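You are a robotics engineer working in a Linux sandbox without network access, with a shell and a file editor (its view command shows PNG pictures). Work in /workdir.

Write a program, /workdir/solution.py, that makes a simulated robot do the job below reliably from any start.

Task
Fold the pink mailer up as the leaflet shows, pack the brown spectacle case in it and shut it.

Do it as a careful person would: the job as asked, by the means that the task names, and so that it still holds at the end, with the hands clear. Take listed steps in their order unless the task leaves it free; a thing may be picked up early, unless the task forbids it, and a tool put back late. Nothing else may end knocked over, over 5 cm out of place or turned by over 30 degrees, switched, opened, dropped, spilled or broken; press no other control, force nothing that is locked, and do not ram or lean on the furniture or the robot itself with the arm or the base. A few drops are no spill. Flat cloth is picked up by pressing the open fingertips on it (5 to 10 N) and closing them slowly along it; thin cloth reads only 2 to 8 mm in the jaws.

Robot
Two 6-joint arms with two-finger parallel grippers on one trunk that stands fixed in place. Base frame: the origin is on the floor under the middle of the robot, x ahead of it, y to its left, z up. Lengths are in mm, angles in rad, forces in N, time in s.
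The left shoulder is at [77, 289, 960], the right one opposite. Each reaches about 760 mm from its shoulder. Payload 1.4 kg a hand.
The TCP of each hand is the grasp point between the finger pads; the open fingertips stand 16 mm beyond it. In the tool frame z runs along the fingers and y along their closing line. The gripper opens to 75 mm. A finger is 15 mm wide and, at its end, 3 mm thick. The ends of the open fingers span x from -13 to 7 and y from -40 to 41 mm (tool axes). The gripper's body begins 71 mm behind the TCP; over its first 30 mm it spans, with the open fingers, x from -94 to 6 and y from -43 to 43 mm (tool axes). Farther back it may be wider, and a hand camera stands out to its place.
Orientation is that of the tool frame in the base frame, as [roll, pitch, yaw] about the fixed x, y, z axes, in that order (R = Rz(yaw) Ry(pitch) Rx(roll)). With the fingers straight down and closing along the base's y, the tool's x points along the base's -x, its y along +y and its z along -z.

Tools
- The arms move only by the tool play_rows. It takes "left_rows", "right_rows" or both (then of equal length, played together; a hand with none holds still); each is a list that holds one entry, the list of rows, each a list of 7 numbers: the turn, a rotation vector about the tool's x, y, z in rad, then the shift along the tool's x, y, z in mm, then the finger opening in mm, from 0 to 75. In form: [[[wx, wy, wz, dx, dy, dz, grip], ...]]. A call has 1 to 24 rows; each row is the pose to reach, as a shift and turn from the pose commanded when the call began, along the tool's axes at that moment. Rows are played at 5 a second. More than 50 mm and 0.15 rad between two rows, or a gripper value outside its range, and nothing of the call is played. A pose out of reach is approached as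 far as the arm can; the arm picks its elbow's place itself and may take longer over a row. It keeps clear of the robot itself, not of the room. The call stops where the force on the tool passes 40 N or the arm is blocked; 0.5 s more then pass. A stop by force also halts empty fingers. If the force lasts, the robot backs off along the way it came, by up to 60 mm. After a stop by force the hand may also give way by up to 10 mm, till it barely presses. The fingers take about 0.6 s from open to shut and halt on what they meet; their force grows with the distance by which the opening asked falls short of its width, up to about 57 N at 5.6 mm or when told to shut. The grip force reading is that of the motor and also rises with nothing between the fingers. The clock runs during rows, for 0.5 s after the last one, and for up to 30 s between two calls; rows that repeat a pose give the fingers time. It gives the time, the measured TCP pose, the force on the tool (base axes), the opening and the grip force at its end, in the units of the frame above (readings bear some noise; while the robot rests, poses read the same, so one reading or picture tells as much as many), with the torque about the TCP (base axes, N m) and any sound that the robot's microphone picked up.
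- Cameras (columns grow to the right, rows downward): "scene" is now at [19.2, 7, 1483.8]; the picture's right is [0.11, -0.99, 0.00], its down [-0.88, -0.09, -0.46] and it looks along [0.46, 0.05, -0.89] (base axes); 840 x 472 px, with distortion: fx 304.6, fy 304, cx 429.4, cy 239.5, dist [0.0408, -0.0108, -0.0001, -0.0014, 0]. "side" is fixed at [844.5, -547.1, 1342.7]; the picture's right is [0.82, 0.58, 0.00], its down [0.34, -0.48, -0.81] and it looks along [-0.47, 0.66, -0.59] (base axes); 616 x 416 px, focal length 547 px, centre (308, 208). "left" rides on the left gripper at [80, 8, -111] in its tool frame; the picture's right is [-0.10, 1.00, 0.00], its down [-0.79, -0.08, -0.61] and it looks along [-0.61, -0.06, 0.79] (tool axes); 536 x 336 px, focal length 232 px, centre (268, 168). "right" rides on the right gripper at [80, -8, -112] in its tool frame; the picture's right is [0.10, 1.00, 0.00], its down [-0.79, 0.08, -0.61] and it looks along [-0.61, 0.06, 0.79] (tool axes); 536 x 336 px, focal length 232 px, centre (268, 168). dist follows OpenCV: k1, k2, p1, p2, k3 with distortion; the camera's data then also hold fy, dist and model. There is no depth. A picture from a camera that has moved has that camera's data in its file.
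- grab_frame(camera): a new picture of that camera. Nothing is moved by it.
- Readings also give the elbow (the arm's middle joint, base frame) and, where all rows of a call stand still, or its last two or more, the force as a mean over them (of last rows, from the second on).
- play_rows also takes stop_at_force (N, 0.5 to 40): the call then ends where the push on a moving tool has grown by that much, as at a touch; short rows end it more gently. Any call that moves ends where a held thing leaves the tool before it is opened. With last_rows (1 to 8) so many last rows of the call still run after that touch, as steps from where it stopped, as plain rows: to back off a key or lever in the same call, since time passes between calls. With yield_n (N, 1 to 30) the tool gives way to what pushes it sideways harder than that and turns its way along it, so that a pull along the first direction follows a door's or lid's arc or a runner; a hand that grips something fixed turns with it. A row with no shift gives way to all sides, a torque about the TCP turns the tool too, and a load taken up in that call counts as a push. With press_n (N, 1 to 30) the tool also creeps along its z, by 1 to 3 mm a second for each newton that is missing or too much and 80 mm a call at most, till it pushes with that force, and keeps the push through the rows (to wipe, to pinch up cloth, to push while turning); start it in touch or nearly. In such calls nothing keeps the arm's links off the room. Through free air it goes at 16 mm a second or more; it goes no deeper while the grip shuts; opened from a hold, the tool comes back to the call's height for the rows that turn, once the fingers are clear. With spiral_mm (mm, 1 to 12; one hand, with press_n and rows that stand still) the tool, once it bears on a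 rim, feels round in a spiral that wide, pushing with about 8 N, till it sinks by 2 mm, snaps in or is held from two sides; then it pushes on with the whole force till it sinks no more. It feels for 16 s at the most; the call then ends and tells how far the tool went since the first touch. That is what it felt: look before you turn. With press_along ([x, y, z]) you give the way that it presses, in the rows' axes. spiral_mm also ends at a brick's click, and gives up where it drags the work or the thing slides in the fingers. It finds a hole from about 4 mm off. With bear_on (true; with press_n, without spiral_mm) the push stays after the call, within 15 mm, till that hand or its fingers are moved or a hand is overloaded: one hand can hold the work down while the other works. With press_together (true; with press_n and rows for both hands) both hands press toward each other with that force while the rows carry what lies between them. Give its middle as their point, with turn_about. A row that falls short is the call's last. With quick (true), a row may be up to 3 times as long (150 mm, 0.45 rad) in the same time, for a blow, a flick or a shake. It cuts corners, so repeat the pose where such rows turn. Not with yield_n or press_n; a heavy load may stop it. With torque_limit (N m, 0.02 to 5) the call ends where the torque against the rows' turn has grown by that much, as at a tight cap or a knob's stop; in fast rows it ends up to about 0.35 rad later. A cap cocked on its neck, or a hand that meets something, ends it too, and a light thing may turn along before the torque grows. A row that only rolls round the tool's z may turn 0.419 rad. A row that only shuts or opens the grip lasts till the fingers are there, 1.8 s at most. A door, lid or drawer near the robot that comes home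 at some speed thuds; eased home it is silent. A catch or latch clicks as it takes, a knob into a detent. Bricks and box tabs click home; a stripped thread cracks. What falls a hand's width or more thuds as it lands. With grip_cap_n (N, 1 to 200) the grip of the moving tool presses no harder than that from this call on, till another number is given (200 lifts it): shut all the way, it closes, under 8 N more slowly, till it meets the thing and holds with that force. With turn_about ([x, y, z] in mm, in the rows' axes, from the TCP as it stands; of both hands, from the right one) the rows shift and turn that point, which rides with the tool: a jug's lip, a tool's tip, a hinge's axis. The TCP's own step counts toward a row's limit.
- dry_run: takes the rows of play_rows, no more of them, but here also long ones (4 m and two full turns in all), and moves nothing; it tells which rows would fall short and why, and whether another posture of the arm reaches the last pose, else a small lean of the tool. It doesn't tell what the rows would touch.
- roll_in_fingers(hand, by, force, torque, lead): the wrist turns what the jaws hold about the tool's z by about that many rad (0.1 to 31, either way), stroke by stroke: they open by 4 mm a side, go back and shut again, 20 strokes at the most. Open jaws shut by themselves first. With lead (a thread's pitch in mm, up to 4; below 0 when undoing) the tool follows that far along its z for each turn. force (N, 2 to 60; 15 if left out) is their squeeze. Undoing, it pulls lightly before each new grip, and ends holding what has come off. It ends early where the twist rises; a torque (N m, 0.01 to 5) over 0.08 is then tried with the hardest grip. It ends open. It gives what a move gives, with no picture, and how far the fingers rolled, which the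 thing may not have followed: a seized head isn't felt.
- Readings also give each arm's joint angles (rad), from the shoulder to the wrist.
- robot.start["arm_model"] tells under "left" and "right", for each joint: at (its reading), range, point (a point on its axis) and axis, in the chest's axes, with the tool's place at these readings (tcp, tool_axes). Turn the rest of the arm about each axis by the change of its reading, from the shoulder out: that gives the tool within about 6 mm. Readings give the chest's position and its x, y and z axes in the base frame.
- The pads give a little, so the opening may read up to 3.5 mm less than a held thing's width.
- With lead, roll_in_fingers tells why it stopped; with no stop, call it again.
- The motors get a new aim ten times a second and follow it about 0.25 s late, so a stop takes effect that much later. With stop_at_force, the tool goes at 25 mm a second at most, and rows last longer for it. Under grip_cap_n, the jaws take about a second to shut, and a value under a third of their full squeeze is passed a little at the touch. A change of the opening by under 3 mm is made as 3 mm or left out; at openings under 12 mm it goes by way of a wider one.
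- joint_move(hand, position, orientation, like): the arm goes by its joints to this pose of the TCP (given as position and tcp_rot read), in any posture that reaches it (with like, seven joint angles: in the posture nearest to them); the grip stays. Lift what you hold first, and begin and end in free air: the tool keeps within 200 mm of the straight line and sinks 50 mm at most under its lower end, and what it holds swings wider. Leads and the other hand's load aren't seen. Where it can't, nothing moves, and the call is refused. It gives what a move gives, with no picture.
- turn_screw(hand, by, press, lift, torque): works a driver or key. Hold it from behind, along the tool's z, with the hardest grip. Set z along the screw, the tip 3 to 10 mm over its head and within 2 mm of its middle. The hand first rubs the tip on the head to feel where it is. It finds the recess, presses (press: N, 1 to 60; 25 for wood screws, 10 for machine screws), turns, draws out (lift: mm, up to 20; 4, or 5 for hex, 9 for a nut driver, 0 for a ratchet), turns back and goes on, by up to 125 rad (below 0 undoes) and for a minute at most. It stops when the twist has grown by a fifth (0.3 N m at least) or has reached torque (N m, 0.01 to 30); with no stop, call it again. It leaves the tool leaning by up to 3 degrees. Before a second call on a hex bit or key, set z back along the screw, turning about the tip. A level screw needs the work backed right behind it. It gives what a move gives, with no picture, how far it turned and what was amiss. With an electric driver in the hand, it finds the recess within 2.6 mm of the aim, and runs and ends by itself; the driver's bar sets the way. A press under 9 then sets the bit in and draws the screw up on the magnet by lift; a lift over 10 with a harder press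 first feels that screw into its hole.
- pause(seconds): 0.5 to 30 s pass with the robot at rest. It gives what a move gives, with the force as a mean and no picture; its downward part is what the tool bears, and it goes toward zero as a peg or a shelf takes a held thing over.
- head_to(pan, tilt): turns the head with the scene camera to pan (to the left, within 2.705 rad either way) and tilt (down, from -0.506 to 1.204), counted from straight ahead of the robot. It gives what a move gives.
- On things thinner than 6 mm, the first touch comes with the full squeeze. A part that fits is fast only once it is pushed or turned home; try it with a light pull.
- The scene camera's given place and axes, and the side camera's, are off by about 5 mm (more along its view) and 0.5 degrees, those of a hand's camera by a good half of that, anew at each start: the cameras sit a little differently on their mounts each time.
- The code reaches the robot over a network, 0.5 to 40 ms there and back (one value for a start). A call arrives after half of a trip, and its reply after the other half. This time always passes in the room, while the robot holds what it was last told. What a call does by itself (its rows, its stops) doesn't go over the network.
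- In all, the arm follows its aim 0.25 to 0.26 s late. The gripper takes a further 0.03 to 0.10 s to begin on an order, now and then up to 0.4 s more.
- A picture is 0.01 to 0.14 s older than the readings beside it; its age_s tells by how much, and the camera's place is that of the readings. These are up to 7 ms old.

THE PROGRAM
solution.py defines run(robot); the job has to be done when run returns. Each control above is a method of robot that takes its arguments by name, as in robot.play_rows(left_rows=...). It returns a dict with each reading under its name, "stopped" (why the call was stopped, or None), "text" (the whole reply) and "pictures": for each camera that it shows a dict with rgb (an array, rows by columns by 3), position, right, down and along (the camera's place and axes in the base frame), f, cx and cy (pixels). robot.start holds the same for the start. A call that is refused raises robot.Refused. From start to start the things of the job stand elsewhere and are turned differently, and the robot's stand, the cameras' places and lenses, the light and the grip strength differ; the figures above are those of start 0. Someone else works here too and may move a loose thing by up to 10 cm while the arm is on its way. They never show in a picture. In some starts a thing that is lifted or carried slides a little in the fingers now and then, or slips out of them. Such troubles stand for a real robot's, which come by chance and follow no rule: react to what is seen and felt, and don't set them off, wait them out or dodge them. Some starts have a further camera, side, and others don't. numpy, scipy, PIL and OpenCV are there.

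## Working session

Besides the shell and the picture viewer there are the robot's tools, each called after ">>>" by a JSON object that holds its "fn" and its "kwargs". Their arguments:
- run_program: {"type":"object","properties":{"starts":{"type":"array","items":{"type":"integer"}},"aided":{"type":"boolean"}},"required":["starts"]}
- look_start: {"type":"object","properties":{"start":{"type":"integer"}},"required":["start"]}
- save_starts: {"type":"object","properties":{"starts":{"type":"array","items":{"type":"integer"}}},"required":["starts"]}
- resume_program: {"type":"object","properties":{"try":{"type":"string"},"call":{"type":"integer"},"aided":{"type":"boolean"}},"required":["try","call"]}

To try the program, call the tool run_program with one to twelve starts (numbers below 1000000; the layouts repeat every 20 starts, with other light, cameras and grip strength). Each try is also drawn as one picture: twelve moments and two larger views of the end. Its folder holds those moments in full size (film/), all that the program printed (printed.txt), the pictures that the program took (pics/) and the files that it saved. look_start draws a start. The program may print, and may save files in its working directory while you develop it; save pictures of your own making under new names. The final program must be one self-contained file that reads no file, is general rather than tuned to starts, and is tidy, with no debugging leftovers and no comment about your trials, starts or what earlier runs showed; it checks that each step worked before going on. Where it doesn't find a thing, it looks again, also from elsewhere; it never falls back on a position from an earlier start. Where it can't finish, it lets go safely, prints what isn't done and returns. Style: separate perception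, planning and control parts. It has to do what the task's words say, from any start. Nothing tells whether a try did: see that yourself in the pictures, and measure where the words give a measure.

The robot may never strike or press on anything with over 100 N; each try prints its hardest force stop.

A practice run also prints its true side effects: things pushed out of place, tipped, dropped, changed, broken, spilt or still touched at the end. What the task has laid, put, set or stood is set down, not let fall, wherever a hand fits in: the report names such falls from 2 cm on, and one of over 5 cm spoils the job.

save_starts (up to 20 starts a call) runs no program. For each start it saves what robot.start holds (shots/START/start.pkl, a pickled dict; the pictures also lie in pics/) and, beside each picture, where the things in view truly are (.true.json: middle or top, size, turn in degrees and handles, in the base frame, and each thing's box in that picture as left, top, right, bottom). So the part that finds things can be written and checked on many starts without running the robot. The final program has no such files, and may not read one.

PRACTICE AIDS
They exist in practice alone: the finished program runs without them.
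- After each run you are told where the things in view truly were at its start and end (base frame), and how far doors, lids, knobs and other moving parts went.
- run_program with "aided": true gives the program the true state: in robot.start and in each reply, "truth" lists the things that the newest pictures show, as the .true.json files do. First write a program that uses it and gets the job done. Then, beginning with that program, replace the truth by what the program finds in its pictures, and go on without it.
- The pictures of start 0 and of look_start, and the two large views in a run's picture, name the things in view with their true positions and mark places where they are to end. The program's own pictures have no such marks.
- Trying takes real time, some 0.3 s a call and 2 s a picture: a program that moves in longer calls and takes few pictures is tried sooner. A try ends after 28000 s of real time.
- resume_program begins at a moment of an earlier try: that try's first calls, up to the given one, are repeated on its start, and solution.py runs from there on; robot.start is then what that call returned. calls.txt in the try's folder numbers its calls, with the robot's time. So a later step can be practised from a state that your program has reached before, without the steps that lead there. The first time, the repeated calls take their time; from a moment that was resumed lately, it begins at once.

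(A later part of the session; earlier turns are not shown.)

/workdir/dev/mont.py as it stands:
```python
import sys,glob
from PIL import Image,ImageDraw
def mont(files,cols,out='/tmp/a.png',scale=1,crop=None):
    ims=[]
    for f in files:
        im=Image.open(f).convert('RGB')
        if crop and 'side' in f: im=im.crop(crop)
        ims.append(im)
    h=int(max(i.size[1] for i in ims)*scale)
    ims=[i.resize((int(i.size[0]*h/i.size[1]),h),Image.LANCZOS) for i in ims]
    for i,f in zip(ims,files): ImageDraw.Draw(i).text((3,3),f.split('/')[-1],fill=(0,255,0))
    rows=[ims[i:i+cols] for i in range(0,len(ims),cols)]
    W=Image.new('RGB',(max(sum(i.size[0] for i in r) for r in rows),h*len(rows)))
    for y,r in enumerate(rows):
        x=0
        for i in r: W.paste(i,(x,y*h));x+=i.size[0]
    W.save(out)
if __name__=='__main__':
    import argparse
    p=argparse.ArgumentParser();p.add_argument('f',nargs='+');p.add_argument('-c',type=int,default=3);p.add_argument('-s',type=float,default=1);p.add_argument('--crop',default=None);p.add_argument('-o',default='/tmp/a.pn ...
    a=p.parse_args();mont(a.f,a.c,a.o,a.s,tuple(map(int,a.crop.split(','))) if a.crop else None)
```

>>> {"fn": "resume_program", "kwargs": {"try": "023_start0", "call": 77, "aided": true}}

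```text
start 0: the program ran to its end; ended at 138 s after 14 calls; force stops 0; side effects: sale mailer is still touched; sale mailer front is still touched; picture: runs/024_start0/film.png
truly, at the start (base frame, mm): pink mailer middle [401.0, 27.0, 741.0], turned -80.0 degrees; brown spectacle case middle [606.0, -123.0, 756.0], turned -175.0 degrees; pink mailer inside top [405.0, 28.0, 743.0], turned -80.0 degrees; pink mailer left front ear middle [301.0, 131.0, 741.0], turned to -0.0 degrees (shut 90.0, open 0.0); pink mailer left outer wall middle [380.0, 149.0, 741.0], turned to -0.0 degrees (shut 90.0, open 0.0); pink mailer front wall middle [321.0, 13.0, 741.0], turned to 0.0 degrees (shut 90.0, open 0.0); pink mailer left wall top middle [375.0, 178.0, 741.0], turned to 0.0 degrees (shut 90.0, open 0.0); pink mailer left inner wall middle [370.0, 206.0, 741.0], turned to 0.0 degrees (shut 90.0, open 0.0); pink mailer right front ear middle [342.0, -105.0, 741.0], turned to -0.0 degrees (shut 90.0, open 0.0); pink mailer left back ear middle [460.0, 159.0, 741.0], turned to 0.0 degrees (shut 90.0, open 0.0); pink mailer right wall top middle [428.0, -123.0, 741.0], turned to 0.0 degrees (shut 90.0, open 0.0); pink mailer right outer wall middle [423.0, -95.0, 741.0], turned to -0.0 degrees (shut 90.0, open 0.0); pink mailer back wall middle [482.0, 41.0, 741.0], turned to -0.0 degrees (shut 90.0, open 0.0); pink mailer right inner wall middle [433.0, -151.0, 741.0], turned to 0.0 degrees (shut 90.0, open 0.0); pink mailer left lid wing middle [544.0, 159.0, 741.0], turned to 0.0 degrees (shut 90.0, open 0.0); pink mailer right back ear middle [501.0, -77.0, 741.0], turned to 0.0 degrees (shut 90.0, open 0.0)
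truly, at the end (base frame, mm): pink mailer middle [411.0, -23.0, 741.0], turned -72.0 degrees; brown spectacle case middle [620.0, -301.0, 756.0], turned 173.0 degrees; pink mailer inside top [415.0, -22.0, 743.0], turned -72.0 degrees; pink mailer front wall middle [334.0, -48.0, 744.0], turned to 6.0 degrees (shut 90.0, open 0.0); pink mailer left front ear middle [298.0, 67.0, 744.0], turned to 0.0 degrees (shut 90.0, open 0.0); pink mailer left outer wall middle [374.0, 95.0, 742.0], turned to 0.0 degrees (shut 90.0, open 0.0); pink mailer left wall top middle [365.0, 123.0, 742.0], turned to -0.0 degrees (shut 90.0, open 0.0); pink mailer left inner wall middle [356.0, 150.0, 742.0], turned to 0.0 degrees (shut 90.0, open 0.0); pink mailer back wall middle [490.0, 2.0, 742.0], turned to 0.0 degrees (shut 90.0, open 0.0); pink mailer right front ear middle [371.0, -161.0, 744.0], turned to 0.0 degrees (shut 90.0, open 0.0); pink mailer left back ear middle [452.0, 116.0, 742.0], turned to 0.0 degrees (shut 90.0, open 0.0); pink mailer right outer wall middle [449.0, -141.0, 742.0], turned to 0.0 degrees (shut 90.0, open 0.0); pink mailer right wall top middle [458.0, -168.0, 742.0], turned to -0.1 degrees (shut 90.0, open 0.0); pink mailer right back ear middle [525.0, -112.0, 742.0], turned to 0.0 degrees (shut 90.0, open 0.0); pink mailer right inner wall middle [467.0, -195.0, 742.0], turned to 0.1 degrees (shut 90.0, open 0.0); pink mailer lid middle [566.0, 27.0, 742.0], turned to -0.0 degrees (shut 90.0, open 0.0)
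truly, parts that move: pink mailer left front ear turns from 90 (shut) to 0 (open) degrees: -0 at the start, -0 to -0 on the way, 0 at the end; pink mailer left outer wall turns from 90 (shut) to 0 (open) degrees: -0 at the start, -0 to -0 on the way, 0 at the end; pink mailer front wall turns from 90 (shut) to 0 (open) degrees: 0 at the start, 0 to 6 on the way, 6 at the end; pink mailer left wall top turns from 90 (shut) to 0 (open) degrees: 0 at the start, -0.1 to 0 on the way, -0 at the end; pink mailer left inner wall turns from 90 (shut) to 0 (open) degrees: 0 at the start, 0 to 0.1 on the way, 0 at the end; pink mailer right front ear turns from 90 (shut) to 0 (open) degrees: -0 at the start, -0 to -0 on the way, 0 at the end; pink mailer left back ear turns from 90 (shut) to 0 (open) degrees: 0 at the start, 0 to 0 on the way, 0 at the end; pink mailer right wall top turns from 90 (shut) to 0 (open) degrees: 0 at the start, -0.1 to 0 on the way, -0.1 at the end
```

```bash
cd /workdir/runs/024_start0; cat out.txt; python3 ../../dev/mont.py $(ls pics/*left.png | tail -3) -c 3 -s 3 --crop 180,110,360,220
```

```text
clamp   l t129 tip [ -44. -112.   -0.] err [-2. -0. -0.] rot 1 f [-0.  0. 19.] w65/8N box [ 0. -1. -1.] 
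up      l t131 tip [ -44. -111.   -0.] err [-2.  1. -2.] rot 1 f [-0. -0. 19.] w65/7N box [ 0. -1. -1.] 
up      l t132 tip [ -44. -111.    1.] err [-2.  1. -2.] rot 1 f [-0. -1. 19.] w65/8N box [ 0. -1. -1.] 
up      l t134 tip [ -45. -111.    2.] err [-2.  1. -2.] rot 1 f [-0.  0. 18.] w64/13N box [ 0. -1. -1.] front=3
up      l t135 tip [ -45. -110.    3.] err [-2.  1. -3.] rot 1 f [ 0. -1. 20.] w64/12N box [ 0. -1. -1.] front=4
up      l t137 tip [ -44. -110.    4.] err [-2.  1. -3.] rot 1 f [-1. -1. 20.] w64/12N box [ 0. -1. -1.] front=5
up      l t138 tip [ -44. -110.    5.] err [-2.  1. -3.] rot 1 f [-1. -1. 19.] w64/12N box [ 0. -1. -1.] front=6
```

View /tmp/a.png

```text
read_image /tmp/a.png failed: ret.returncode=1, ret.stderr=b'convert: the picture is 4824x1008 pixels; each side may be at most 4096\n'
```

```bash
cd /workdir/runs; ls 023_start6/film | head -20 | tr '\n' ' '; ls 023_start0/pics | grep side.png | tr '\n' ' '; python3 ../dev/mont.py $(ls 023_start6/film/* | sed -n '6,8p') $(ls 023_start0/pics/*side.png | sed -n '3p') -c 2 -s 1
```

```text
00_0s.png 01_15s.png 02_29s.png 03_48s.png 04_66s.png 05_81s.png 06_92s.png 07_108s.png 08_128s.png 09_144s.png 10_155s.png 11_178s.png 000_side.png 168_side.png 172_side.png 175_side.png 188_side.png 197_side.png 210_side.png 223_side.png 231_side.png 
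```

View /tmp/a.png

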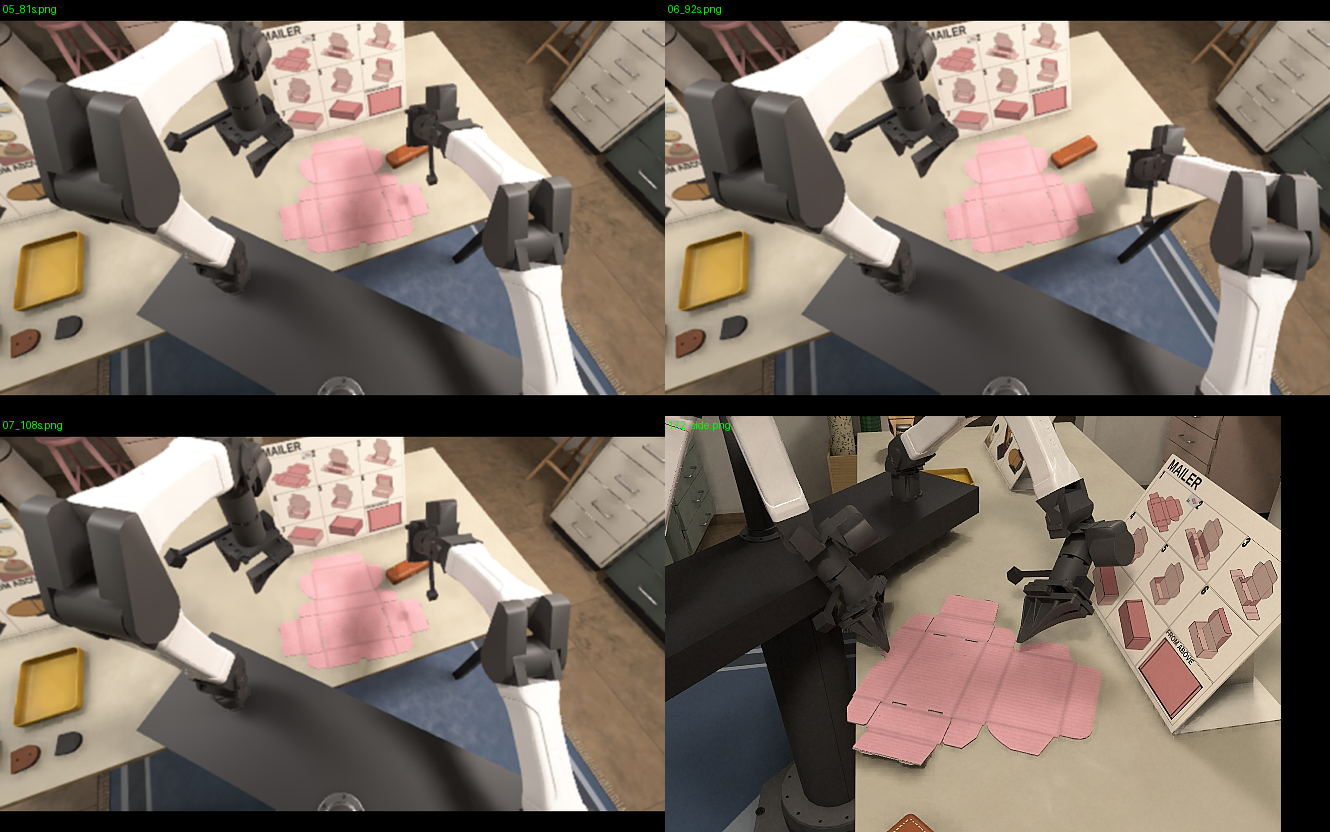

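```bash
cd /workdir/src; ls -la; wc -l *.py; cat p1_maths.py p2_model.py
```

```text
total 124
drwxr-xr-x 2 agent agent  4096 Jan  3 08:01 .
drwxr-xr-x 9 agent agent  4096 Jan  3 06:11 ..
-rw-r--r-- 1 agent agent  4686 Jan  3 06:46 chk.py
-rw-r--r-- 1 agent agent  5156 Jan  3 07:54 dbg.py
-rw-r--r-- 1 agent agent   105 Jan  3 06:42 dbg_run.py
-rw-r--r-- 1 agent agent   153 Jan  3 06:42 lib.py
-rwxr-xr-x 1 agent agent   121 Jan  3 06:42 mk
-rw-r--r-- 1 agent agent  2050 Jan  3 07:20 p1_maths.py
-rw-r--r-- 1 agent agent  5193 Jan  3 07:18 p2_model.py
-rw-r--r-- 1 agent agent  4118 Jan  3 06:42 p3_arm.py
-rw-r--r-- 1 agent agent 15145 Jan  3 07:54 p4_vision.py
-rw-r--r-- 1 agent agent  8065 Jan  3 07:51 p5_control.py
-rw-r--r-- 1 agent agent 10768 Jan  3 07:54 p6_plan.py
-rw-r--r-- 1 agent agent  5189 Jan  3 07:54 p7_job.py
-rw-r--r-- 1 agent agent  4967 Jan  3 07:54 p8_steps.py
-rwxr-xr-x 1 agent agent   409 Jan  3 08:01 rs.sh
-rw-r--r-- 1 agent agent   585 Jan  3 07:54 x_a.py
-rw-r--r-- 1 agent agent   577 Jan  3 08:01 x_b.py
-rw-r--r-- 1 agent agent  1781 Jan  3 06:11 x_cal.py
   76 chk.py
   67 dbg.py
    4 dbg_run.py
    2 lib.py
   85 p1_maths.py
  126 p2_model.py
   91 p3_arm.py
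  305 p4_vision.py
  165 p5_control.py
  230 p6_plan.py
  114 p7_job.py
  105 p8_steps.py
   14 x_a.py
   10 x_b.py
   24 x_cal.py
 1418 total
"""Fold a roll-end mailer, pack a spectacle case in it and shut it, with two arms.

Lengths are in mm, forces in N; angles are in degrees, but for the joints (rad).
The mailer's frame has its origin on the table under the middle of the base,
x toward the mailer's right, y toward its lid and z up.
"""
from itertools import product

import cv2
import numpy as np
from scipy.ndimage import binary_fill_holes, distance_transform_edt, map_coordinates
from scipy.optimize import least_squares
from scipy.spatial.transform import Rotation

# ------------------------------------------------------------------ maths

X, Y, Z = np.eye(3)


def unit(v):
    v = np.asarray(v, float)
    return v / np.linalg.norm(v)


def cos(degrees):
    return np.cos(np.radians(degrees))


def sin(degrees):
    return np.sin(np.radians(degrees))


def rotation(vector):
    """The matrix of a rotation vector in rad."""
    return cv2.Rodrigues(np.asarray(vector, float))[0]


def turn(axis, degrees):
    return rotation(np.asarray(axis) * np.radians(degrees))


def rotation_vector(matrix):
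    return Rotation.from_matrix(matrix).as_rotvec()


def pose(matrix, position):
    result = np.eye(4)
    result[:3, :3], result[:3, 3] = matrix, position
    return result


def inverse(frame):
    return pose(frame[:3, :3].T, -frame[:3, :3].T @ frame[:3, 3])


def apply(frame, points):
    return np.asarray(points, float) @ frame[:3, :3].T + frame[:3, 3]


def nudge(change):
    """The pose for a turn (three values in degrees) and a shift (three values)."""
    return pose(rotation(np.radians(change[:3])), change[3:6])


def difference(a, b):
    """The nudge that leads from pose a to pose b."""
    step = inverse(a) @ b
    return np.r_[np.degrees(rotation_vector(step[:3, :3])), step[:3, 3]]


def between(a, b, share):
    return a @ nudge(difference(a, b) * share)


def bearing(vector):
    return np.degrees(np.arctan2(vector[1], vector[0]))


def heading(frame):
    return bearing(frame[:3, 0])


def wrap(degrees):
    return (degrees + 180) % 360 - 180


# ------------------------------------------------------------------ the mailer

TABLE_Z = 740.0
BOARD = 2.8


def on_table(x, y, yaw):
    return pose(turn(Z, yaw), [x, y, TABLE_Z])


def blank_panels():
    """name: (parent, a point on the crease, way out from the crease, outline), all flat."""
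    def mirrored(half):
        return half + [(-x, y) for x, y in half[::-1]]

    notch = [(10 * sin(a), -108 + 10 * cos(a)) for a in (15, 40, 65, 90)]
    tuck = [(84, 217.5), (84, 242), (82, 251), (77, 257.5), (70, 261.5), (62, 262.5)]
    ear = [(95, 58.5), (146, 59), (149, 62), (149, 90), (137, 98), (124, 104), (95, 106.5)]
    wing = [(87.5, 110.5), (100, 115), (111, 124), (124, 142), (130.5, 159), (130.5, 196),
            (87.5, 211)]
    panels = {
        "base": (None, 0 * X, 0 * X, mirrored([(98, -56.5), (98, 56.5)])),
        "front": ("base", -56.5 * Y, -Y, mirrored(notch + [(95, -108), (95, -56.5)])),
        "back": ("base", 56.5 * Y, Y, mirrored([(95, 56.5), (95, 107.5)])),
        "lid": ("back", 107.5 * Y, Y, mirrored([(87.5, 107.5), (87.5, 217.5)])),
        "tuck": ("lid", 217.5 * Y, Y, mirrored(tuck)),
    }
    for side, s in (("left", -1), ("right", 1)):
        def add(name, parent, x, outline, t=1):
            outline = [(s * a, t * b) for a, b in outline][::s * t]
            panels[f"{side} {name}"] = (parent, s * x * X, s * X, outline)

        add("outer", "base", 98, [(98, -56.5), (149.5, -56.5), (149.5, 56.5), (98, 56.5)])
        add("top", f"{side} outer", 149.5, [(149.5, -55), (156.5, -54), (156.5, 54), (149.5, 55)])
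        add("inner", f"{side} top", 156.5,
            [(156.5, -54), (206.5, -51.5), (206.5, 51.5), (156.5, 54)])
        add("front ear", "front", 95, ear, -1)
        add("back ear", "back", 95, ear)
        add("wing", "lid", 87.5, wing)
    return panels


PANELS = blank_panels()
NAMES = list(PANELS)
CASE = np.array([150, 52, 32.0])
BLANK_REACH = 280


def panel_poses(angles):
    """Takes each panel's flat coordinates (z from mid-board) into the mailer's frame."""
    poses = {"base": pose(np.eye(3), Z * BOARD / 2)}
    for name, (parent, crease, out, _) in PANELS.items():
        if parent:
            fold = turn((out[1], -out[0], 0), angles.get(name, 0))
            poses[name] = poses[parent] @ pose(fold, crease - fold @ crease)
    return np.array(list(poses.values()))


def crease_lines(poses):
    """A point on each panel's crease and the axis that it folds about, in the poses' frame."""
    points = np.array([apply(p, panel[1]) for p, panel in zip(poses, PANELS.values())])
    axes = np.array([p[:3, :3] @ np.cross(panel[2], Z) for p, panel in zip(poses, PANELS.values())])
    return points, axes


def carries(name, other):
    """Whether folding the first panel moves the other one."""
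    return other is not None and (other == name or carries(name, PANELS[other][0]))


CARRIES = np.array([[carries(name, other) for other in NAMES] for name in NAMES])


def crease_moment(name, angle, rest):
    """About what it takes (N mm) to hold a crease at an angle; it keeps a set past 9 degrees."""
    stiffness = 2 if "ear" in name else 6 if " " in name else 11
    return stiffness * (angle - max(rest, 0.545 * (angle - 9)))


def blank_map():
    """The flat blank at 2 px a mm, each panel drawn with its index, -1 around it."""
    labels = np.full((4 * BLANK_REACH,) * 2, -1, np.int32)
    for index, panel in enumerate(PANELS.values()):
        corners = np.round((np.array(panel[3]) + BLANK_REACH) * 2).astype(np.int32)
        cv2.fillPoly(labels, [corners], index)
    return labels


def blank_edges():
    """Points along every panel's outline: panel index, place and outward normal."""
    indices, points, normals = [], [], []
    for index, panel in enumerate(PANELS.values()):
        corners = np.c_[panel[3], np.zeros(len(panel[3]))]
        for a, b in zip(corners, np.roll(corners, -1, 0)):
            count = max(1, int(np.linalg.norm(b - a) / 4))
            for share in (np.arange(count) + 0.5) / count:
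                indices.append(index)
                points.append(a + (b - a) * share)
                normals.append(unit(np.cross(b - a, Z)))
    return np.array(indices), np.array(points), np.array(normals)


BLANK_MAP = blank_map()
EDGE_PANEL, EDGE_POINT, EDGE_NORMAL = blank_edges()


def panel_at(points):
    """The panel index at flat coordinates, -1 off the blank."""
    cells = np.clip(np.round((points[..., :2] + BLANK_REACH) * 2), 0, len(BLANK_MAP) - 1)
    cells = cells.astype(int)
    return BLANK_MAP[cells[..., 1], cells[..., 0]]


def first_hit(poses, eye, points):
    """For sight lines from the eye through the points: the first panel met, or -1."""
    nearest, hit = np.full(len(points), np.inf), np.full(len(points), -1)
    for index, frame in enumerate(poses):
        local = inverse(frame)
        start = apply(local, eye)
        way = apply(local, points) - start
        depth = (np.sign(start[2]) * BOARD / 2 - start[2]) / np.where(way[:, 2] == 0, 1e-9, way[:, 2])
        met = (depth > 0) & (depth < nearest) & (panel_at(start + way * depth[:, None]) == index)
        nearest[met], hit[met] = depth[met], index
    return hit
```

```bash
cd /workdir/src; cat p3_arm.py p5_control.py
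```

```text
# ------------------------------------------------------------------ the arms' model

SIDES = {"left": 1, "right": -1}
OPEN = 75.0
TIP = np.array([2.0, 0, 16])
APEXES = np.array([[4.3, -40.2, 16], [4.3, 40.2, 16]])
STIFFNESS = np.array([80, 80, 80, 10, 10, 10.0])
BACKLASH = np.radians([0.14, 0.05, 0.03, 0.04, 0.07, 0.05])


class Arm:
    """Kinematics of one arm, with the errors that its own camera has shown."""
    JOINTS = [0, 1, 3, 4, 5, 6]
    ERROR_SPREAD = np.array([0.8, 0.8, 0.8, 2, 2, 4, 0.3, 0.3, 0.3, 2, 2, 4])

    def __init__(self, start, side):
        model = start["arm_model"][side]
        chest = pose(np.array(start["chest axes"]).T, start["chest position"])
        self.side = side
        self.home = np.array(model["at"])[self.JOINTS]
        self.limits = np.array(model["range"])[self.JOINTS].T + [[0.05], [-0.05]]
        self.points = apply(chest, np.array(model["point"])[self.JOINTS])
        self.axes = [unit(chest[:3, :3] @ model["axis"][j]) for j in self.JOINTS]
        tool = Rotation.from_matrix(np.array(model["tool_axes"]).T).as_matrix()
        self.tool = chest @ pose(tool, model["tcp"])
        self.errors = np.zeros(len(self.ERROR_SPREAD))
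        self.mount = inverse(read_pose(start, side)) @ camera_pose(start["pictures"][side])

    def chain(self, joints):
        """The tool's pose, and a point on each joint's axis with its direction."""
        frame, points, axes = np.eye(4), [], []
        for point, axis, angle in zip(self.points, self.axes, joints - self.home):
            points.append(apply(frame, point))
            axes.append(frame[:3, :3] @ axis)
            step = rotation(axis * angle)
            frame = frame @ pose(step, point - step @ point)
        return frame @ self.tool, np.array(points), np.array(axes)

    def jacobian(self, joints):
        frame, points, axes = self.chain(joints)
        return frame, np.vstack([np.cross(axes, frame[:3, 3] - points).T, axes.T])

    def true_pose(self, joints):
        return self.chain(joints + np.radians(self.errors[:6]))[0]

    def true_mount(self):
        return self.mount @ nudge(self.errors[6:])

    def true_camera(self, joints):
        return self.true_pose(joints) @ self.true_mount()

    def solve(self, goal, joints, true=True):
        """The joint readings nearest to the given ones for a pose, and by how much they miss."""
        weights = np.array([1, 1, 1, 200, 200, 200.0])
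        for _ in range(40):
            frame, jacobian = self.jacobian(joints + true * np.radians(self.errors[:6]))
            miss = weights * np.r_[goal[:3, 3] - frame[:3, 3],
                                   rotation_vector(goal[:3, :3] @ frame[:3, :3].T)]
            if np.linalg.norm(miss) < 0.05:
                break
            jacobian = jacobian * weights[:, None]
            step = np.linalg.solve(jacobian.T @ jacobian + 25 * np.eye(6), jacobian.T @ miss)
            joints = np.clip(joints + step * min(1, 0.4 / np.abs(step).max()), *self.limits)
        return joints, np.linalg.norm(miss)

    def read_joints(self, reading):
        joints = np.array(reading[f"{self.side}_joint angles"])[self.JOINTS]
        return self.solve(read_pose(reading, self.side), joints, true=False)[0]


def read_pose(reading, side):
    return pose(Rotation.from_euler("xyz", reading[f"{side}_tcp_rot"]).as_matrix(),
                reading[f"{side}_position"])


def camera_pose(picture):
    axes = np.c_[picture["right"], picture["down"], picture["along"]]
    return pose(Rotation.from_matrix(axes).as_matrix(), picture["position"])


def finger_corners(side, opening):
    """The hull of one finger in the tool's frame; side is +1 or -1 along its y."""
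    sections = ((16, -2, 2.5), (0, -15, 6), (-20, -33, 14), (-40, -59, 22), (-56, -92, 28))
    return np.array([(x, side * (opening / 2 + y), z)
                     for z, back, thick in sections for x in (back, 8) for y in (0, thick)])


PALM = np.array([(x, y, z) for x in (-100, 10) for y in (-45, 45) for z in (-56, -90)])
CAMERA_BODY = np.array([(x, y, z) for x in (55, 100) for y in (-30, 30) for z in (-84, -135)])


# ------------------------------------------------------------------ control


class Trouble(Exception):
    """A step of the job can't be done."""


NO_LOAD = np.zeros((2, 3))


class Way:
    """One stage of a hand's path: its pose, its opening, and the force that a point of it exerts.

    drive is the direction in which it has to push harder if that point lags behind.
    """

    def __init__(self, tool, opening=None, point=TIP, force=(0, 0, 0), drive=(0, 0, 0)):
        self.tool, self.opening, self.point = tool, opening, point
        self.force, self.drive = np.array(force, float), np.array(drive, float)

    def place(self):
        return apply(self.tool, self.point)

    def shifted(self, shift):
        return Way(pose(np.eye(3), shift) @ self.tool, self.opening, self.point)

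    def raised(self, height):
        return self.shifted(Z * height)

    def pushing(self, more):
        return Way(self.tool, self.opening, self.point, self.force + more, self.drive)


class Hands:
    """Moves both soft arms, making up for their sag, their friction and the loads wanted."""
    FRICTION = np.radians([0.36, 0.72, 0.5, 0.36, 0.48, 0.36])
    SAG = np.radians([0, 0.05, -0.12, 0.03, -0.03, 0])

    def __init__(self, robot):
        self.robot, self.reading = robot, robot.start
        self.arms = {side: Arm(robot.start, side) for side in SIDES}
        self.commanded = {side: read_pose(robot.start, side) for side in SIDES}
        self.sense = {side: np.zeros(6) for side in SIDES}
        self.aim = {side: self.joints(side) for side in SIDES}
        self.goal = dict(self.aim)
        self.load = dict.fromkeys(SIDES, NO_LOAD)
        self.opening = dict.fromkeys(SIDES, OPEN)
        self.astray = set()

    def joints(self, side):
        return self.arms[side].read_joints(self.reading) - BACKLASH * self.sense[side]

    def tool(self, side):
        return self.arms[side].true_pose(self.joints(side))

    def width(self, side):
        return self.reading[f"{side}_grip_width"]

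    def trace(self, side, frame, ways, step):
        """The joint angles, load and opening at even steps along straight stages."""
        arm, joints = self.arms[side], self.goal[side]
        last, stages = (arm.true_pose(joints), self.load[side], self.opening[side]), []
        for way in ways:
            tool, force = frame @ way.tool, frame[:3, :3] @ way.force
            load = np.array([force, np.cross(tool[:3, :3] @ way.point, force)])
            opening = last[2] if way.opening is None else way.opening
            change = difference(last[0], tool)
            count = 1 + int(max(np.linalg.norm(change[3:]) / step, np.linalg.norm(change[:3]) / 7,
                                np.linalg.norm(force - last[1][0]) / 4, abs(opening - last[2]) / 25))
            for share in np.arange(1, count + 1) / count:
                joints, miss = arm.solve(last[0] @ nudge(change * share), joints)
                if miss > 3:
                    raise Trouble(f"the {side} hand can't reach its place")
                stages.append((joints, last[1] + (load - last[1]) * share,
                               last[2] + (opening - last[2]) * share))
            last = (tool, load, opening)
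        return stages

    def follow(self, frame, paths, step=12, grip=None, **options):
        """Each hand named passes through its ways, which are given in the frame."""
        paths = {side: self.trace(side, frame, ways, step) for side, ways in paths.items()}
        if grip is not None:
            paths = {side: [(joints, load, grip) for joints, load, _ in stages]
                     for side, stages in paths.items()}
        self.play(paths, **options)

    def drive(self, frame, paths, step=6, most=14):
        """Follows the ways one by one, pushing harder or less hard by how far each hand lags."""
        extra = dict.fromkeys(paths, 0.0)
        for ways in zip(*paths.values()):
            ways = dict(zip(paths, ways))
            self.follow(frame, {side: [way.pushing(way.drive * extra[side])]
                                for side, way in ways.items()}, step)
            for side, way in ways.items():
                lag = (way.place() - apply(inverse(frame) @ self.tool(side), way.point)) @ way.drive
                extra[side] = np.clip(extra[side] + 0.22 * lag, -way.force @ way.drive, most)
                self.on_step(side, frame, way, extra[side])

    def on_step(self, *a): pass

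    def grip(self, side, opening, cap=200, rows=3):
        self.play({side: [(self.goal[side], self.load[side], opening)] * rows}, grip_cap_n=cap)

    def swing(self, **goals):
        """Each hand named goes by its joints to a (joint angles, opening), in free air."""
        paths = {}
        for side, (joints, opening) in goals.items():
            if side in self.astray:
                self.set_anew(side)
            count = 1 + int(np.abs((joints - self.goal[side]) * [2, 2, 2, 1, 1, 1]).max() / 0.12)
            paths[side] = [(self.goal[side] + (joints - self.goal[side]) * (k + 1) / count,
                            NO_LOAD, opening) for k in range(count)]
        self.play(paths)

    def set_anew(self, side):
        """After a move that fell short, gives the arm a known aim again: just above itself."""
        arm = self.arms[side]
        tool = pose(np.eye(3), Z * 10) @ read_pose(self.reading, side)
        self.reading = self.robot.joint_move(
            hand=side, position=tool[:3, 3].tolist(), like=self.reading[f"{side}_joint angles"],
            orientation=Rotation.from_matrix(tool[:3, :3]).as_euler("xyz").tolist())
        self.commanded[side], self.sense[side] = tool, np.zeros(6)
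        self.aim[side] = self.goal[side] = arm.solve(tool, self.joints(side), true=False)[0]
        self.astray.discard(side)

    def aims(self, side, stages):
        """What to ask of the joints so that they come to the stages' angles and loads."""
        arm, result = self.arms[side], []
        for joints, load, opening in stages:
            change = joints - self.goal[side]
            self.sense[side] = np.where(np.abs(change) > 0.001, np.sign(change), self.sense[side])
            lead = arm.jacobian(joints)[1].T @ load.ravel() / 1000 / STIFFNESS
            aim = np.clip(joints + lead + self.FRICTION * self.sense[side] + self.SAG, *arm.limits)
            change = difference(arm.chain(self.aim[side])[0], arm.chain(aim)[0])
            count = 1 + int(max(np.linalg.norm(change[3:]) / 45, np.linalg.norm(change[:3]) / 8))
            result += [(arm.chain(self.aim[side] + (aim - self.aim[side]) * (k + 1) / count)[0],
                        opening) for k in range(count)]
            self.aim[side], self.goal[side] = aim, joints
            self.load[side], self.opening[side] = load, opening
        return result

    def play(self, paths, **options):
        paths = {side: self.aims(side, stages) for side, stages in paths.items()}
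        length = max(map(len, paths.values()))
        for first in range(0, length, 24):
            rows = {}
            for side, path in paths.items():
                part = [path[max((k + 1) * len(path) // length - 1, 0)]
                        for k in range(first, min(first + 24, length))]
                steps = [difference(self.commanded[side], tool) for tool, _ in part]
                rows[f"{side}_rows"] = [[[*np.radians(step[:3]).tolist(), *step[3:].tolist(),
                                          float(opening)] for step, (_, opening) in zip(steps, part)]]
                self.commanded[side] = part[-1][0]
            self.reading = self.robot.play_rows(**rows, **options)
            self.check(paths)

    def check(self, sides):
        extra = [l for l in self.reading['text'].split('\n') if not l.startswith(('clock', 'left_', 'right_', 'chest', 'head', 'left joints', 'right joints'))]
        if extra or self.reading['stopped']:
            print('  !!', self.reading['stopped'], extra)
        if self.reading['stopped'] or 'out of reach' in self.reading['text']:
            self.astray.update(sides)
```

```bash
cd /workdir/src; cat p6_plan.py p7_job.py
```

```text
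# ------------------------------------------------------------------ planning


def stance(camera, lean_x=0.0, lean_y=0.0):
    """A hand pointing down, its camera toward that bearing, its wrist leant toward x and y."""
    return rotation(np.radians([-lean_y, lean_x, 0])) @ turn(Z, camera) @ np.diag([1.0, -1, -1])


def at(matrix, place, point=TIP, opening=0.0, **push):
    """The way that brings a point of the hand to a place."""
    return Way(pose(matrix, np.asarray(place, float) - matrix @ point), opening, point, **push)


def pad(matrix, toward, opening=OPEN):
    """The inner edge of the fingertip that lies in that direction."""
    return TIP + Y * np.sign(matrix[:, 1] @ toward) * opening / 2


HAND_HULL = np.vstack([finger_corners(1, OPEN), finger_corners(-1, OPEN), PALM, CAMERA_BODY])
INWARD = unit([1, 1, 0])


def is_clear(arm, joints, floor, depth):
    """Whether hand and wrist are above a height, off the robot's body and not too far in."""
    tool, axles, _ = arm.chain(joints)
    points = np.vstack([apply(tool, HAND_HULL), axles[3:] - [40, 0, 40]])
    return (points[:, 2].min() > floor and (points @ INWARD).max() < depth
            and not ((points[:, 0] < 215) & (points[:, 2] < 875)).any()
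            and np.linalg.norm(points[:, :2], axis=1).min() > 190
            and (joints > arm.limits[0] + 0.05).all() and (joints < arm.limits[1] - 0.05).all())


def rest_joints(arm):
    s = SIDES[arm.side]
    return arm.solve(pose(stance(180 - 20 * s), [270, 370 * s, 980]), arm.home)[0]


def survey_joints(arm, frame, count=8):
    """Postures as unlike as may be, one after another, from which the hand sees the blank."""
    random, depth = np.random.default_rng(0), frame[:3, 3] @ INWARD + 200
    start, options = rest_joints(arm), []
    for _ in range(600):
        target = apply(frame, [random.uniform(-60, 60), random.uniform(-30, 70), 0])
        home = bearing(arm.points[1] - target)
        toward, lean = home + random.uniform(-120, 120), random.uniform(0, 45)
        matrix = stance(home + random.uniform(-100, 100), lean * cos(toward), lean * sin(toward))
        camera = pose(matrix, [0, 0, 0]) @ arm.mount
        place = target - camera[:3, 2] * random.uniform(250, 340) - camera[:3, 3]
        if camera[2, 2] < -0.6:
            joints, miss = arm.solve(pose(matrix, place), start)
            if miss < 1 and 0.5 < joints[2] < 2.7 and is_clear(arm, joints, TABLE_Z + 80, depth):
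                options.append(joints)
        if len(options) == 60:
            break
    chosen = [np.median(options, 0)]
    while len(chosen) <= count:
        chosen.append(max(options, key=lambda a: min(np.linalg.norm(a - b) for b in chosen)))
    route, left = [start], chosen[1:]
    while left:
        route.append(left.pop(np.argmin([np.linalg.norm(a - route[-1]) for a in left])))
    return route[1:]


def lookout_joints(arm, target, toward, distance=420):
    """The posture in which the hand's camera looks at the target from that bearing."""
    matrix = stance(toward)
    camera = pose(matrix, [0, 0, 0]) @ arm.mount
    for rise in np.arange(0, 41, 10):
        tilt = turn(np.cross(Z, matrix[:, 0]), rise)
        place = target - tilt @ (camera[:3, 2] * distance + camera[:3, 3])
        joints, miss = arm.solve(pose(tilt @ matrix, place), arm.home)
        if miss < 1 and joints[2] > 0.4:
            break
    return joints


def work_frame(table):
    """Where on the table the mailer is folded: between the arms, its lid away from them."""
    footing = [(98, -56, 0), (0, -108, 0), (200, 0, 0)]
    for y in range(-20, 200, 5):
        frame = on_table(425, y, -70)
        if least_margin(table, apply(frame, footing)) > 20:
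            return frame
    raise Trouble("there is no room on the table to fold the mailer")


def can_reach(arm, tools):
    joints = arm.home
    for tool in tools:
        joints, miss = arm.solve(tool, joints)
        if miss > 1 or joints[2] < 0.35:
            return False
    return True


def case_grasp(arm, case):
    """The most upright grasp across the case that the arm reaches, in the case's frame, or None."""
    end, flank = np.sign(apply(inverse(case), arm.points[1])[:2])
    options = product((0, 10, 20, 30), (0, 5, 10), (0, 10, 20))
    for lean, tilt, along in sorted(options, key=lambda o: np.sum(np.divide(o, [25, 7, 15]) ** 2)):
        matrix = turn(X, -flank * tilt) @ stance(90 - 90 * end, end * lean)
        way = at(matrix, [end * along, 0, 5 + 40 * sin(tilt)], opening=OPEN)
        if can_reach(arm, [case @ way.raised(60).tool, case @ way.tool]):
            return way
    return None


def pressing(arm, place, **push):
    """A shut hand on a place near the table, leaning toward its shoulder as far as it must."""
    home = arm.points[1] - place
    lean, toward = np.clip((np.linalg.norm(home[:2]) - 430) / 3.8, 0, 50), bearing(home)
    return at(stance(toward, lean * cos(toward), lean * sin(toward)), place, **push)


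def drag_tracks(arms, table, frame, goal):
    """For each hand, the track of a spot on the blank by which it's slid toward the goal."""
    spots = np.array(list(product(range(-190, 191, 20), range(-90, 251, 20), [BOARD])))
    rim = 18 * np.array([(cos(a), sin(a), 0) for a in range(0, 360, 45)])
    spots = spots[(panel_at(spots[:, None] + rim) >= 0).all(1)]
    for share in (1, 0.6, 0.3):
        tracks = np.stack([apply(between(frame, goal, part), spots)
                           for part in np.linspace(0, share, 9)], 1)
        usable = np.array([t[:, 0].min() > 315 and least_margin(table, t) > 25 for t in tracks])
        reach = [np.linalg.norm(tracks - arm.points[1], axis=2).max(1) for arm in arms.values()]
        strain = [np.where(usable & (r < 635), np.maximum(r, 520), np.inf) for r in reach]
        apart = tracks[:, None] - tracks[None]
        span = np.linalg.norm(apart[:, :, 0], axis=-1)
        cost = np.where((span > 200) & (apart[..., 1].min(-1) > 150),
                        strain[0][:, None] + strain[1] - span / 3, np.inf)
        if np.isfinite(cost.min()):
            return dict(zip(arms, tracks[list(np.unravel_index(cost.argmin(), cost.shape))]))
    raise Trouble("the blank is out of the hands' reach")


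def drag_ways(arm, track, press):
    """The ways of a hand that comes down on a spot, and of one that slides it along a track."""
    down, length = -Z * press, np.linalg.norm(track[-1] - track[0])
    drive = (track[-1] - track[0]) / max(length, 10)
    return ([pressing(arm, track[0] + Z * 50), pressing(arm, track[0] + Z * 4),
             pressing(arm, track[0], force=down)],
            [pressing(arm, place, force=down + 0.5 * press * drive, drive=drive)
             for place in [*track, track[-1]]])


def lift_landing(crease, out, width, camera, lean):
    """Open fingers astride a flap: one comes down just inside its crease, one beyond its edge.

    The wrist leans along the crease, toward the camera's side.
    """
    matrix = turn(np.cross(out, Z), -4.5) @ stance(camera, lean * cos(camera), lean * sin(camera))
    inset = min(20, OPEN - 3 - width)
    opening = min(width + inset + 5, OPEN)
    way = at(matrix, np.array([*crease, BOARD]) - out * inset, pad(matrix, -out, opening), opening)
    return [way.raised(80), way.raised(12), way.raised(4), way.pushing(-Z * 15)]


def lift_ways(landed, out, angle):
    """The hand pivots on the inner fingertip, so that the outer one takes the flap's edge up."""
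    def way(tilt, press):
        return at(turn(np.cross(out, Z), tilt) @ landed.tool[:3, :3], landed.place(), landed.point,
                  landed.opening, force=-Z * press)

    return ([way(-1.5, 19), way(-0.5, 19)], [way(tilt, 19) for tilt in np.linspace(1, angle, 9)],
            [way(15, 5), way(15, 0).raised(50)])


def through(keys, step=16):
    """Rows of numbers filled in between, so that the first one changes by a step at most."""
    keys = np.array(keys, float)
    rows = [keys[0]]
    for a, b in zip(keys, keys[1:]):
        count = max(1, int(np.ceil(abs(b[0] - a[0]) / step)))
        rows += [a + (b - a) * (k + 1) / count for k in range(count)]
    return rows


def folding(rests, folds, panel, spot, matrix, point=TIP, opening=0.0, slant=0.0):
    """The way that holds creases at the given angles by pushing on a spot of a panel's outside.

    The push leans toward the crease by the slant.
    """
    poses = panel_poses({**rests, **folds})
    frame, (creases, axes) = poses[NAMES.index(panel)], crease_lines(poses)
    place = apply(frame, [*spot, -BOARD / 2])
    levers = [np.cross(axes[j], place - creases[j]) for j in map(NAMES.index, folds)]
    moments = [crease_moment(name, angle, rests.get(name, 0)) for name, angle in folds.items()]
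    force = np.linalg.lstsq(levers, moments, rcond=None)[0]
    inward = -frame[:3, :3] @ PANELS[panel][2] * np.tan(np.radians(slant))
    return at(matrix, place, point, opening, force=force + inward * np.linalg.norm(force),
              drive=frame[:3, 2] + inward)


def rolling(rests, folds, panel, edge, matrix, opening, slant=0.0, back=False):
    """A finger that takes a panel along by its edge and rolls over that onto its face.

    It's the pad of the outer finger that pushes, or else the back of the inner one.
    """
    out, frame = PANELS[panel][2], panel_poses({**rests, **folds})[NAMES.index(panel)]
    facing = Y * np.sign(matrix[:, 1] @ -out)
    tip = TIP + facing * (opening / 2 + 2.5 if back else -opening / 2)
    shank = tip - Z * 11 + facing * 2.5 * back
    if matrix @ (tip - shank) @ frame[:3, 2] > 0:
        return folding(rests, folds, panel, edge - out[:2] * 11, matrix, tip, opening, slant)
    askew = np.degrees(np.arccos(np.clip(matrix @ facing @ frame[:3, 2], -1, 1)))
    way = folding(rests, folds, panel, edge, matrix, shank, opening, np.clip(askew - 35, 0, 45))
    return way.pushing(-frame[:3, :3] @ out * 2.5 * sin(askew))


def holding(place, force, *lean):
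    """A shut hand that comes down on the base to keep it from sliding."""
    way = at(stance(*lean), [*place, BOARD])
    return [way.shifted(-way.tool[:3, 2] * 90), way.raised(14), way.raised(4), way.pushing(-Z * force)]


def front_wall_ways(rests, angles):
    def way(angle):
        lean = np.interp(angle, [60, 110], [-27, -43])
        return rolling(rests, {"front": angle}, "front", np.array([72, -108.0]),
                       stance(7, 34, lean), 20, np.interp(angle, [110, 125, 160], [15, 32, 10]))

    return [way(angle) for angle in angles]


def back_wall_ways(rests, angles):
    def way(angle):
        return folding(rests, {"back": angle}, "back", (-70, 125), stance(233, -57, 10),
                       slant=np.interp(angle, [60, 110, 130, 160], [0, 30, 32, 10]))

    return [way(angle) for angle in angles]


# ------------------------------------------------------------------ hands and eyes together

ROOM = np.eye(4)
LOOKOUTS = {"left": 110, "right": -110}


class Bench:
    """The hands and cameras, with what is known about the mailer."""

    def __init__(self, robot):
        self.robot, self.hands = robot, Hands(robot)
        self.arms = self.hands.arms
        self.frame, self.angles, self.table, self.watching = None, {}, None, set()
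        self.scene = camera_pose(robot.start["pictures"]["scene"])
        self.table_colour = dict.fromkeys(["scene", *SIDES])

    def rest(self, *sides):
        self.watching -= set(sides)
        self.hands.swing(**{side: (rest_joints(self.arms[side]), OPEN) for side in sides})

    def withdraw(self, *sides):
        """The hands go to where their cameras overlook the mailer."""
        target = apply(self.frame, [0, 40, 20])
        self.hands.swing(**{side: (lookout_joints(self.arms[side], target, LOOKOUTS[side]), OPEN)
                            for side in sides})
        self.watching |= set(sides)

    def view(self, camera):
        """A new picture, with the hands masked out."""
        self.shot = self.robot.grab_frame(camera=camera)
        place = (self.scene if camera == "scene"
                 else self.arms[camera].true_camera(self.hands.joints(camera)))
        view = View(self.shot["pictures"][camera], place, self.table_colour[camera])
        self.table_colour[camera] = view.table_colour
        for side in SIDES:
            width = self.hands.width(side)
            for part in (finger_corners(1, width), finger_corners(-1, width), PALM, CAMERA_BODY):
                if side != camera or part is not CAMERA_BODY:
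                    view.hide(apply(self.hands.tool(side), part))
        return view

    def survey(self):
        """Finds the flat blank and learns the errors of the arms and cameras from views of it."""
        self.rest(*SIDES)
        scene = self.view("scene")
        frame = Fit([scene], find_blank(scene)[0], {}, [0.01, 0.01, 4, 10, 10, 0.01]).frame
        sightings = {side: [] for side in SIDES}
        for side, arm in self.arms.items():
            for joints in survey_joints(arm, frame):
                self.hands.swing(**{side: (joints, OPEN)})
                view = self.view(side)
                guess, _ = find_blank(view, heading(frame) + np.arange(-12, 13, 3))
                fit = Fit([view], guess, {}, [4, 4, 4, 15, 15, 15], reaches=(24, 16, 8, 4, 2.5))
                if fit.share > 0.75:
                    sightings[side].append(Sighting(self.hands.joints(side), view, fit))
            self.rest(side)
        self.frame, miss = calibrate(self.arms, sightings, frame)
        print('calibrated', [len(s) for s in sightings.values()], round(miss, 2))
        scene.slack = np.array([0.5, 0.5, 0.5, 6, 6, 8])
        self.scene = scene.camera = Fit([scene], self.frame, {}, np.full(6, 0.01)).cameras[0]
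        self.table = find_table(scene, self.frame)

    def look(self, shift=12):
        """Takes the hands off and finds the mailer and its angles anew."""
        self.withdraw(*SIDES)
        views = [self.view(camera) for camera in ("left", "right", "scene")]
        for view in views:
            view.slack = np.array([0.2, 0.2, 0.2, 1.5, 1.5, 1.5])
        self.views = views
        self.estimate(views, shift)

    def estimate(self, views, shift):
        fit = Fit(views, self.frame, self.angles, [0.01, 0.01, shift / 3, shift, shift, 0.01])
        self.frame = fit.frame
        return fit

    def approach(self, frame=None, **ways):
        """Each hand named goes by its joints to a way in free air."""
        if self.watching - set(ways):
            self.rest(*self.watching - set(ways))
        self.watching, goals = set(), {}
        for side, way in ways.items():
            arm = self.arms[side]
            joints, miss = arm.solve((self.frame if frame is None else frame) @ way.tool, arm.home)
            if miss > 3:
                raise Trouble(f"the {side} hand can't reach its place")
            goals[side] = (joints, way.opening)
        self.hands.swing(**goals)

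    def move(self, side, ways, **options):
        self.hands.follow(self.frame, {side: ways}, **options)

    def drive(self, side, ways, **options):
        self.hands.drive(self.frame, {side: ways}, **options)

    def hold(self, side, ways):
        self.approach(**{side: ways[0]})
        self.move(side, ways[1:])

    def here(self, side, point=TIP):
        """The way that a hand has truly come to."""
        return Way(inverse(self.frame) @ self.hands.tool(side), self.hands.opening[side], point)

    def let_go(self, side, length=90):
        """The hand stops pushing and backs off, up at first and then along its own axis."""
        way = self.here(side)
        self.move(side, [way, way.raised(8), way.raised(8).shifted(-way.tool[:3, 2] * length)])

    def rise(self, height, *sides):
        """The hands stop pushing and go straight up from where they are."""
        here = {side: Way(self.hands.tool(side)) for side in sides}
        self.hands.follow(ROOM, {side: [way, way.raised(height)] for side, way in here.items()})
```

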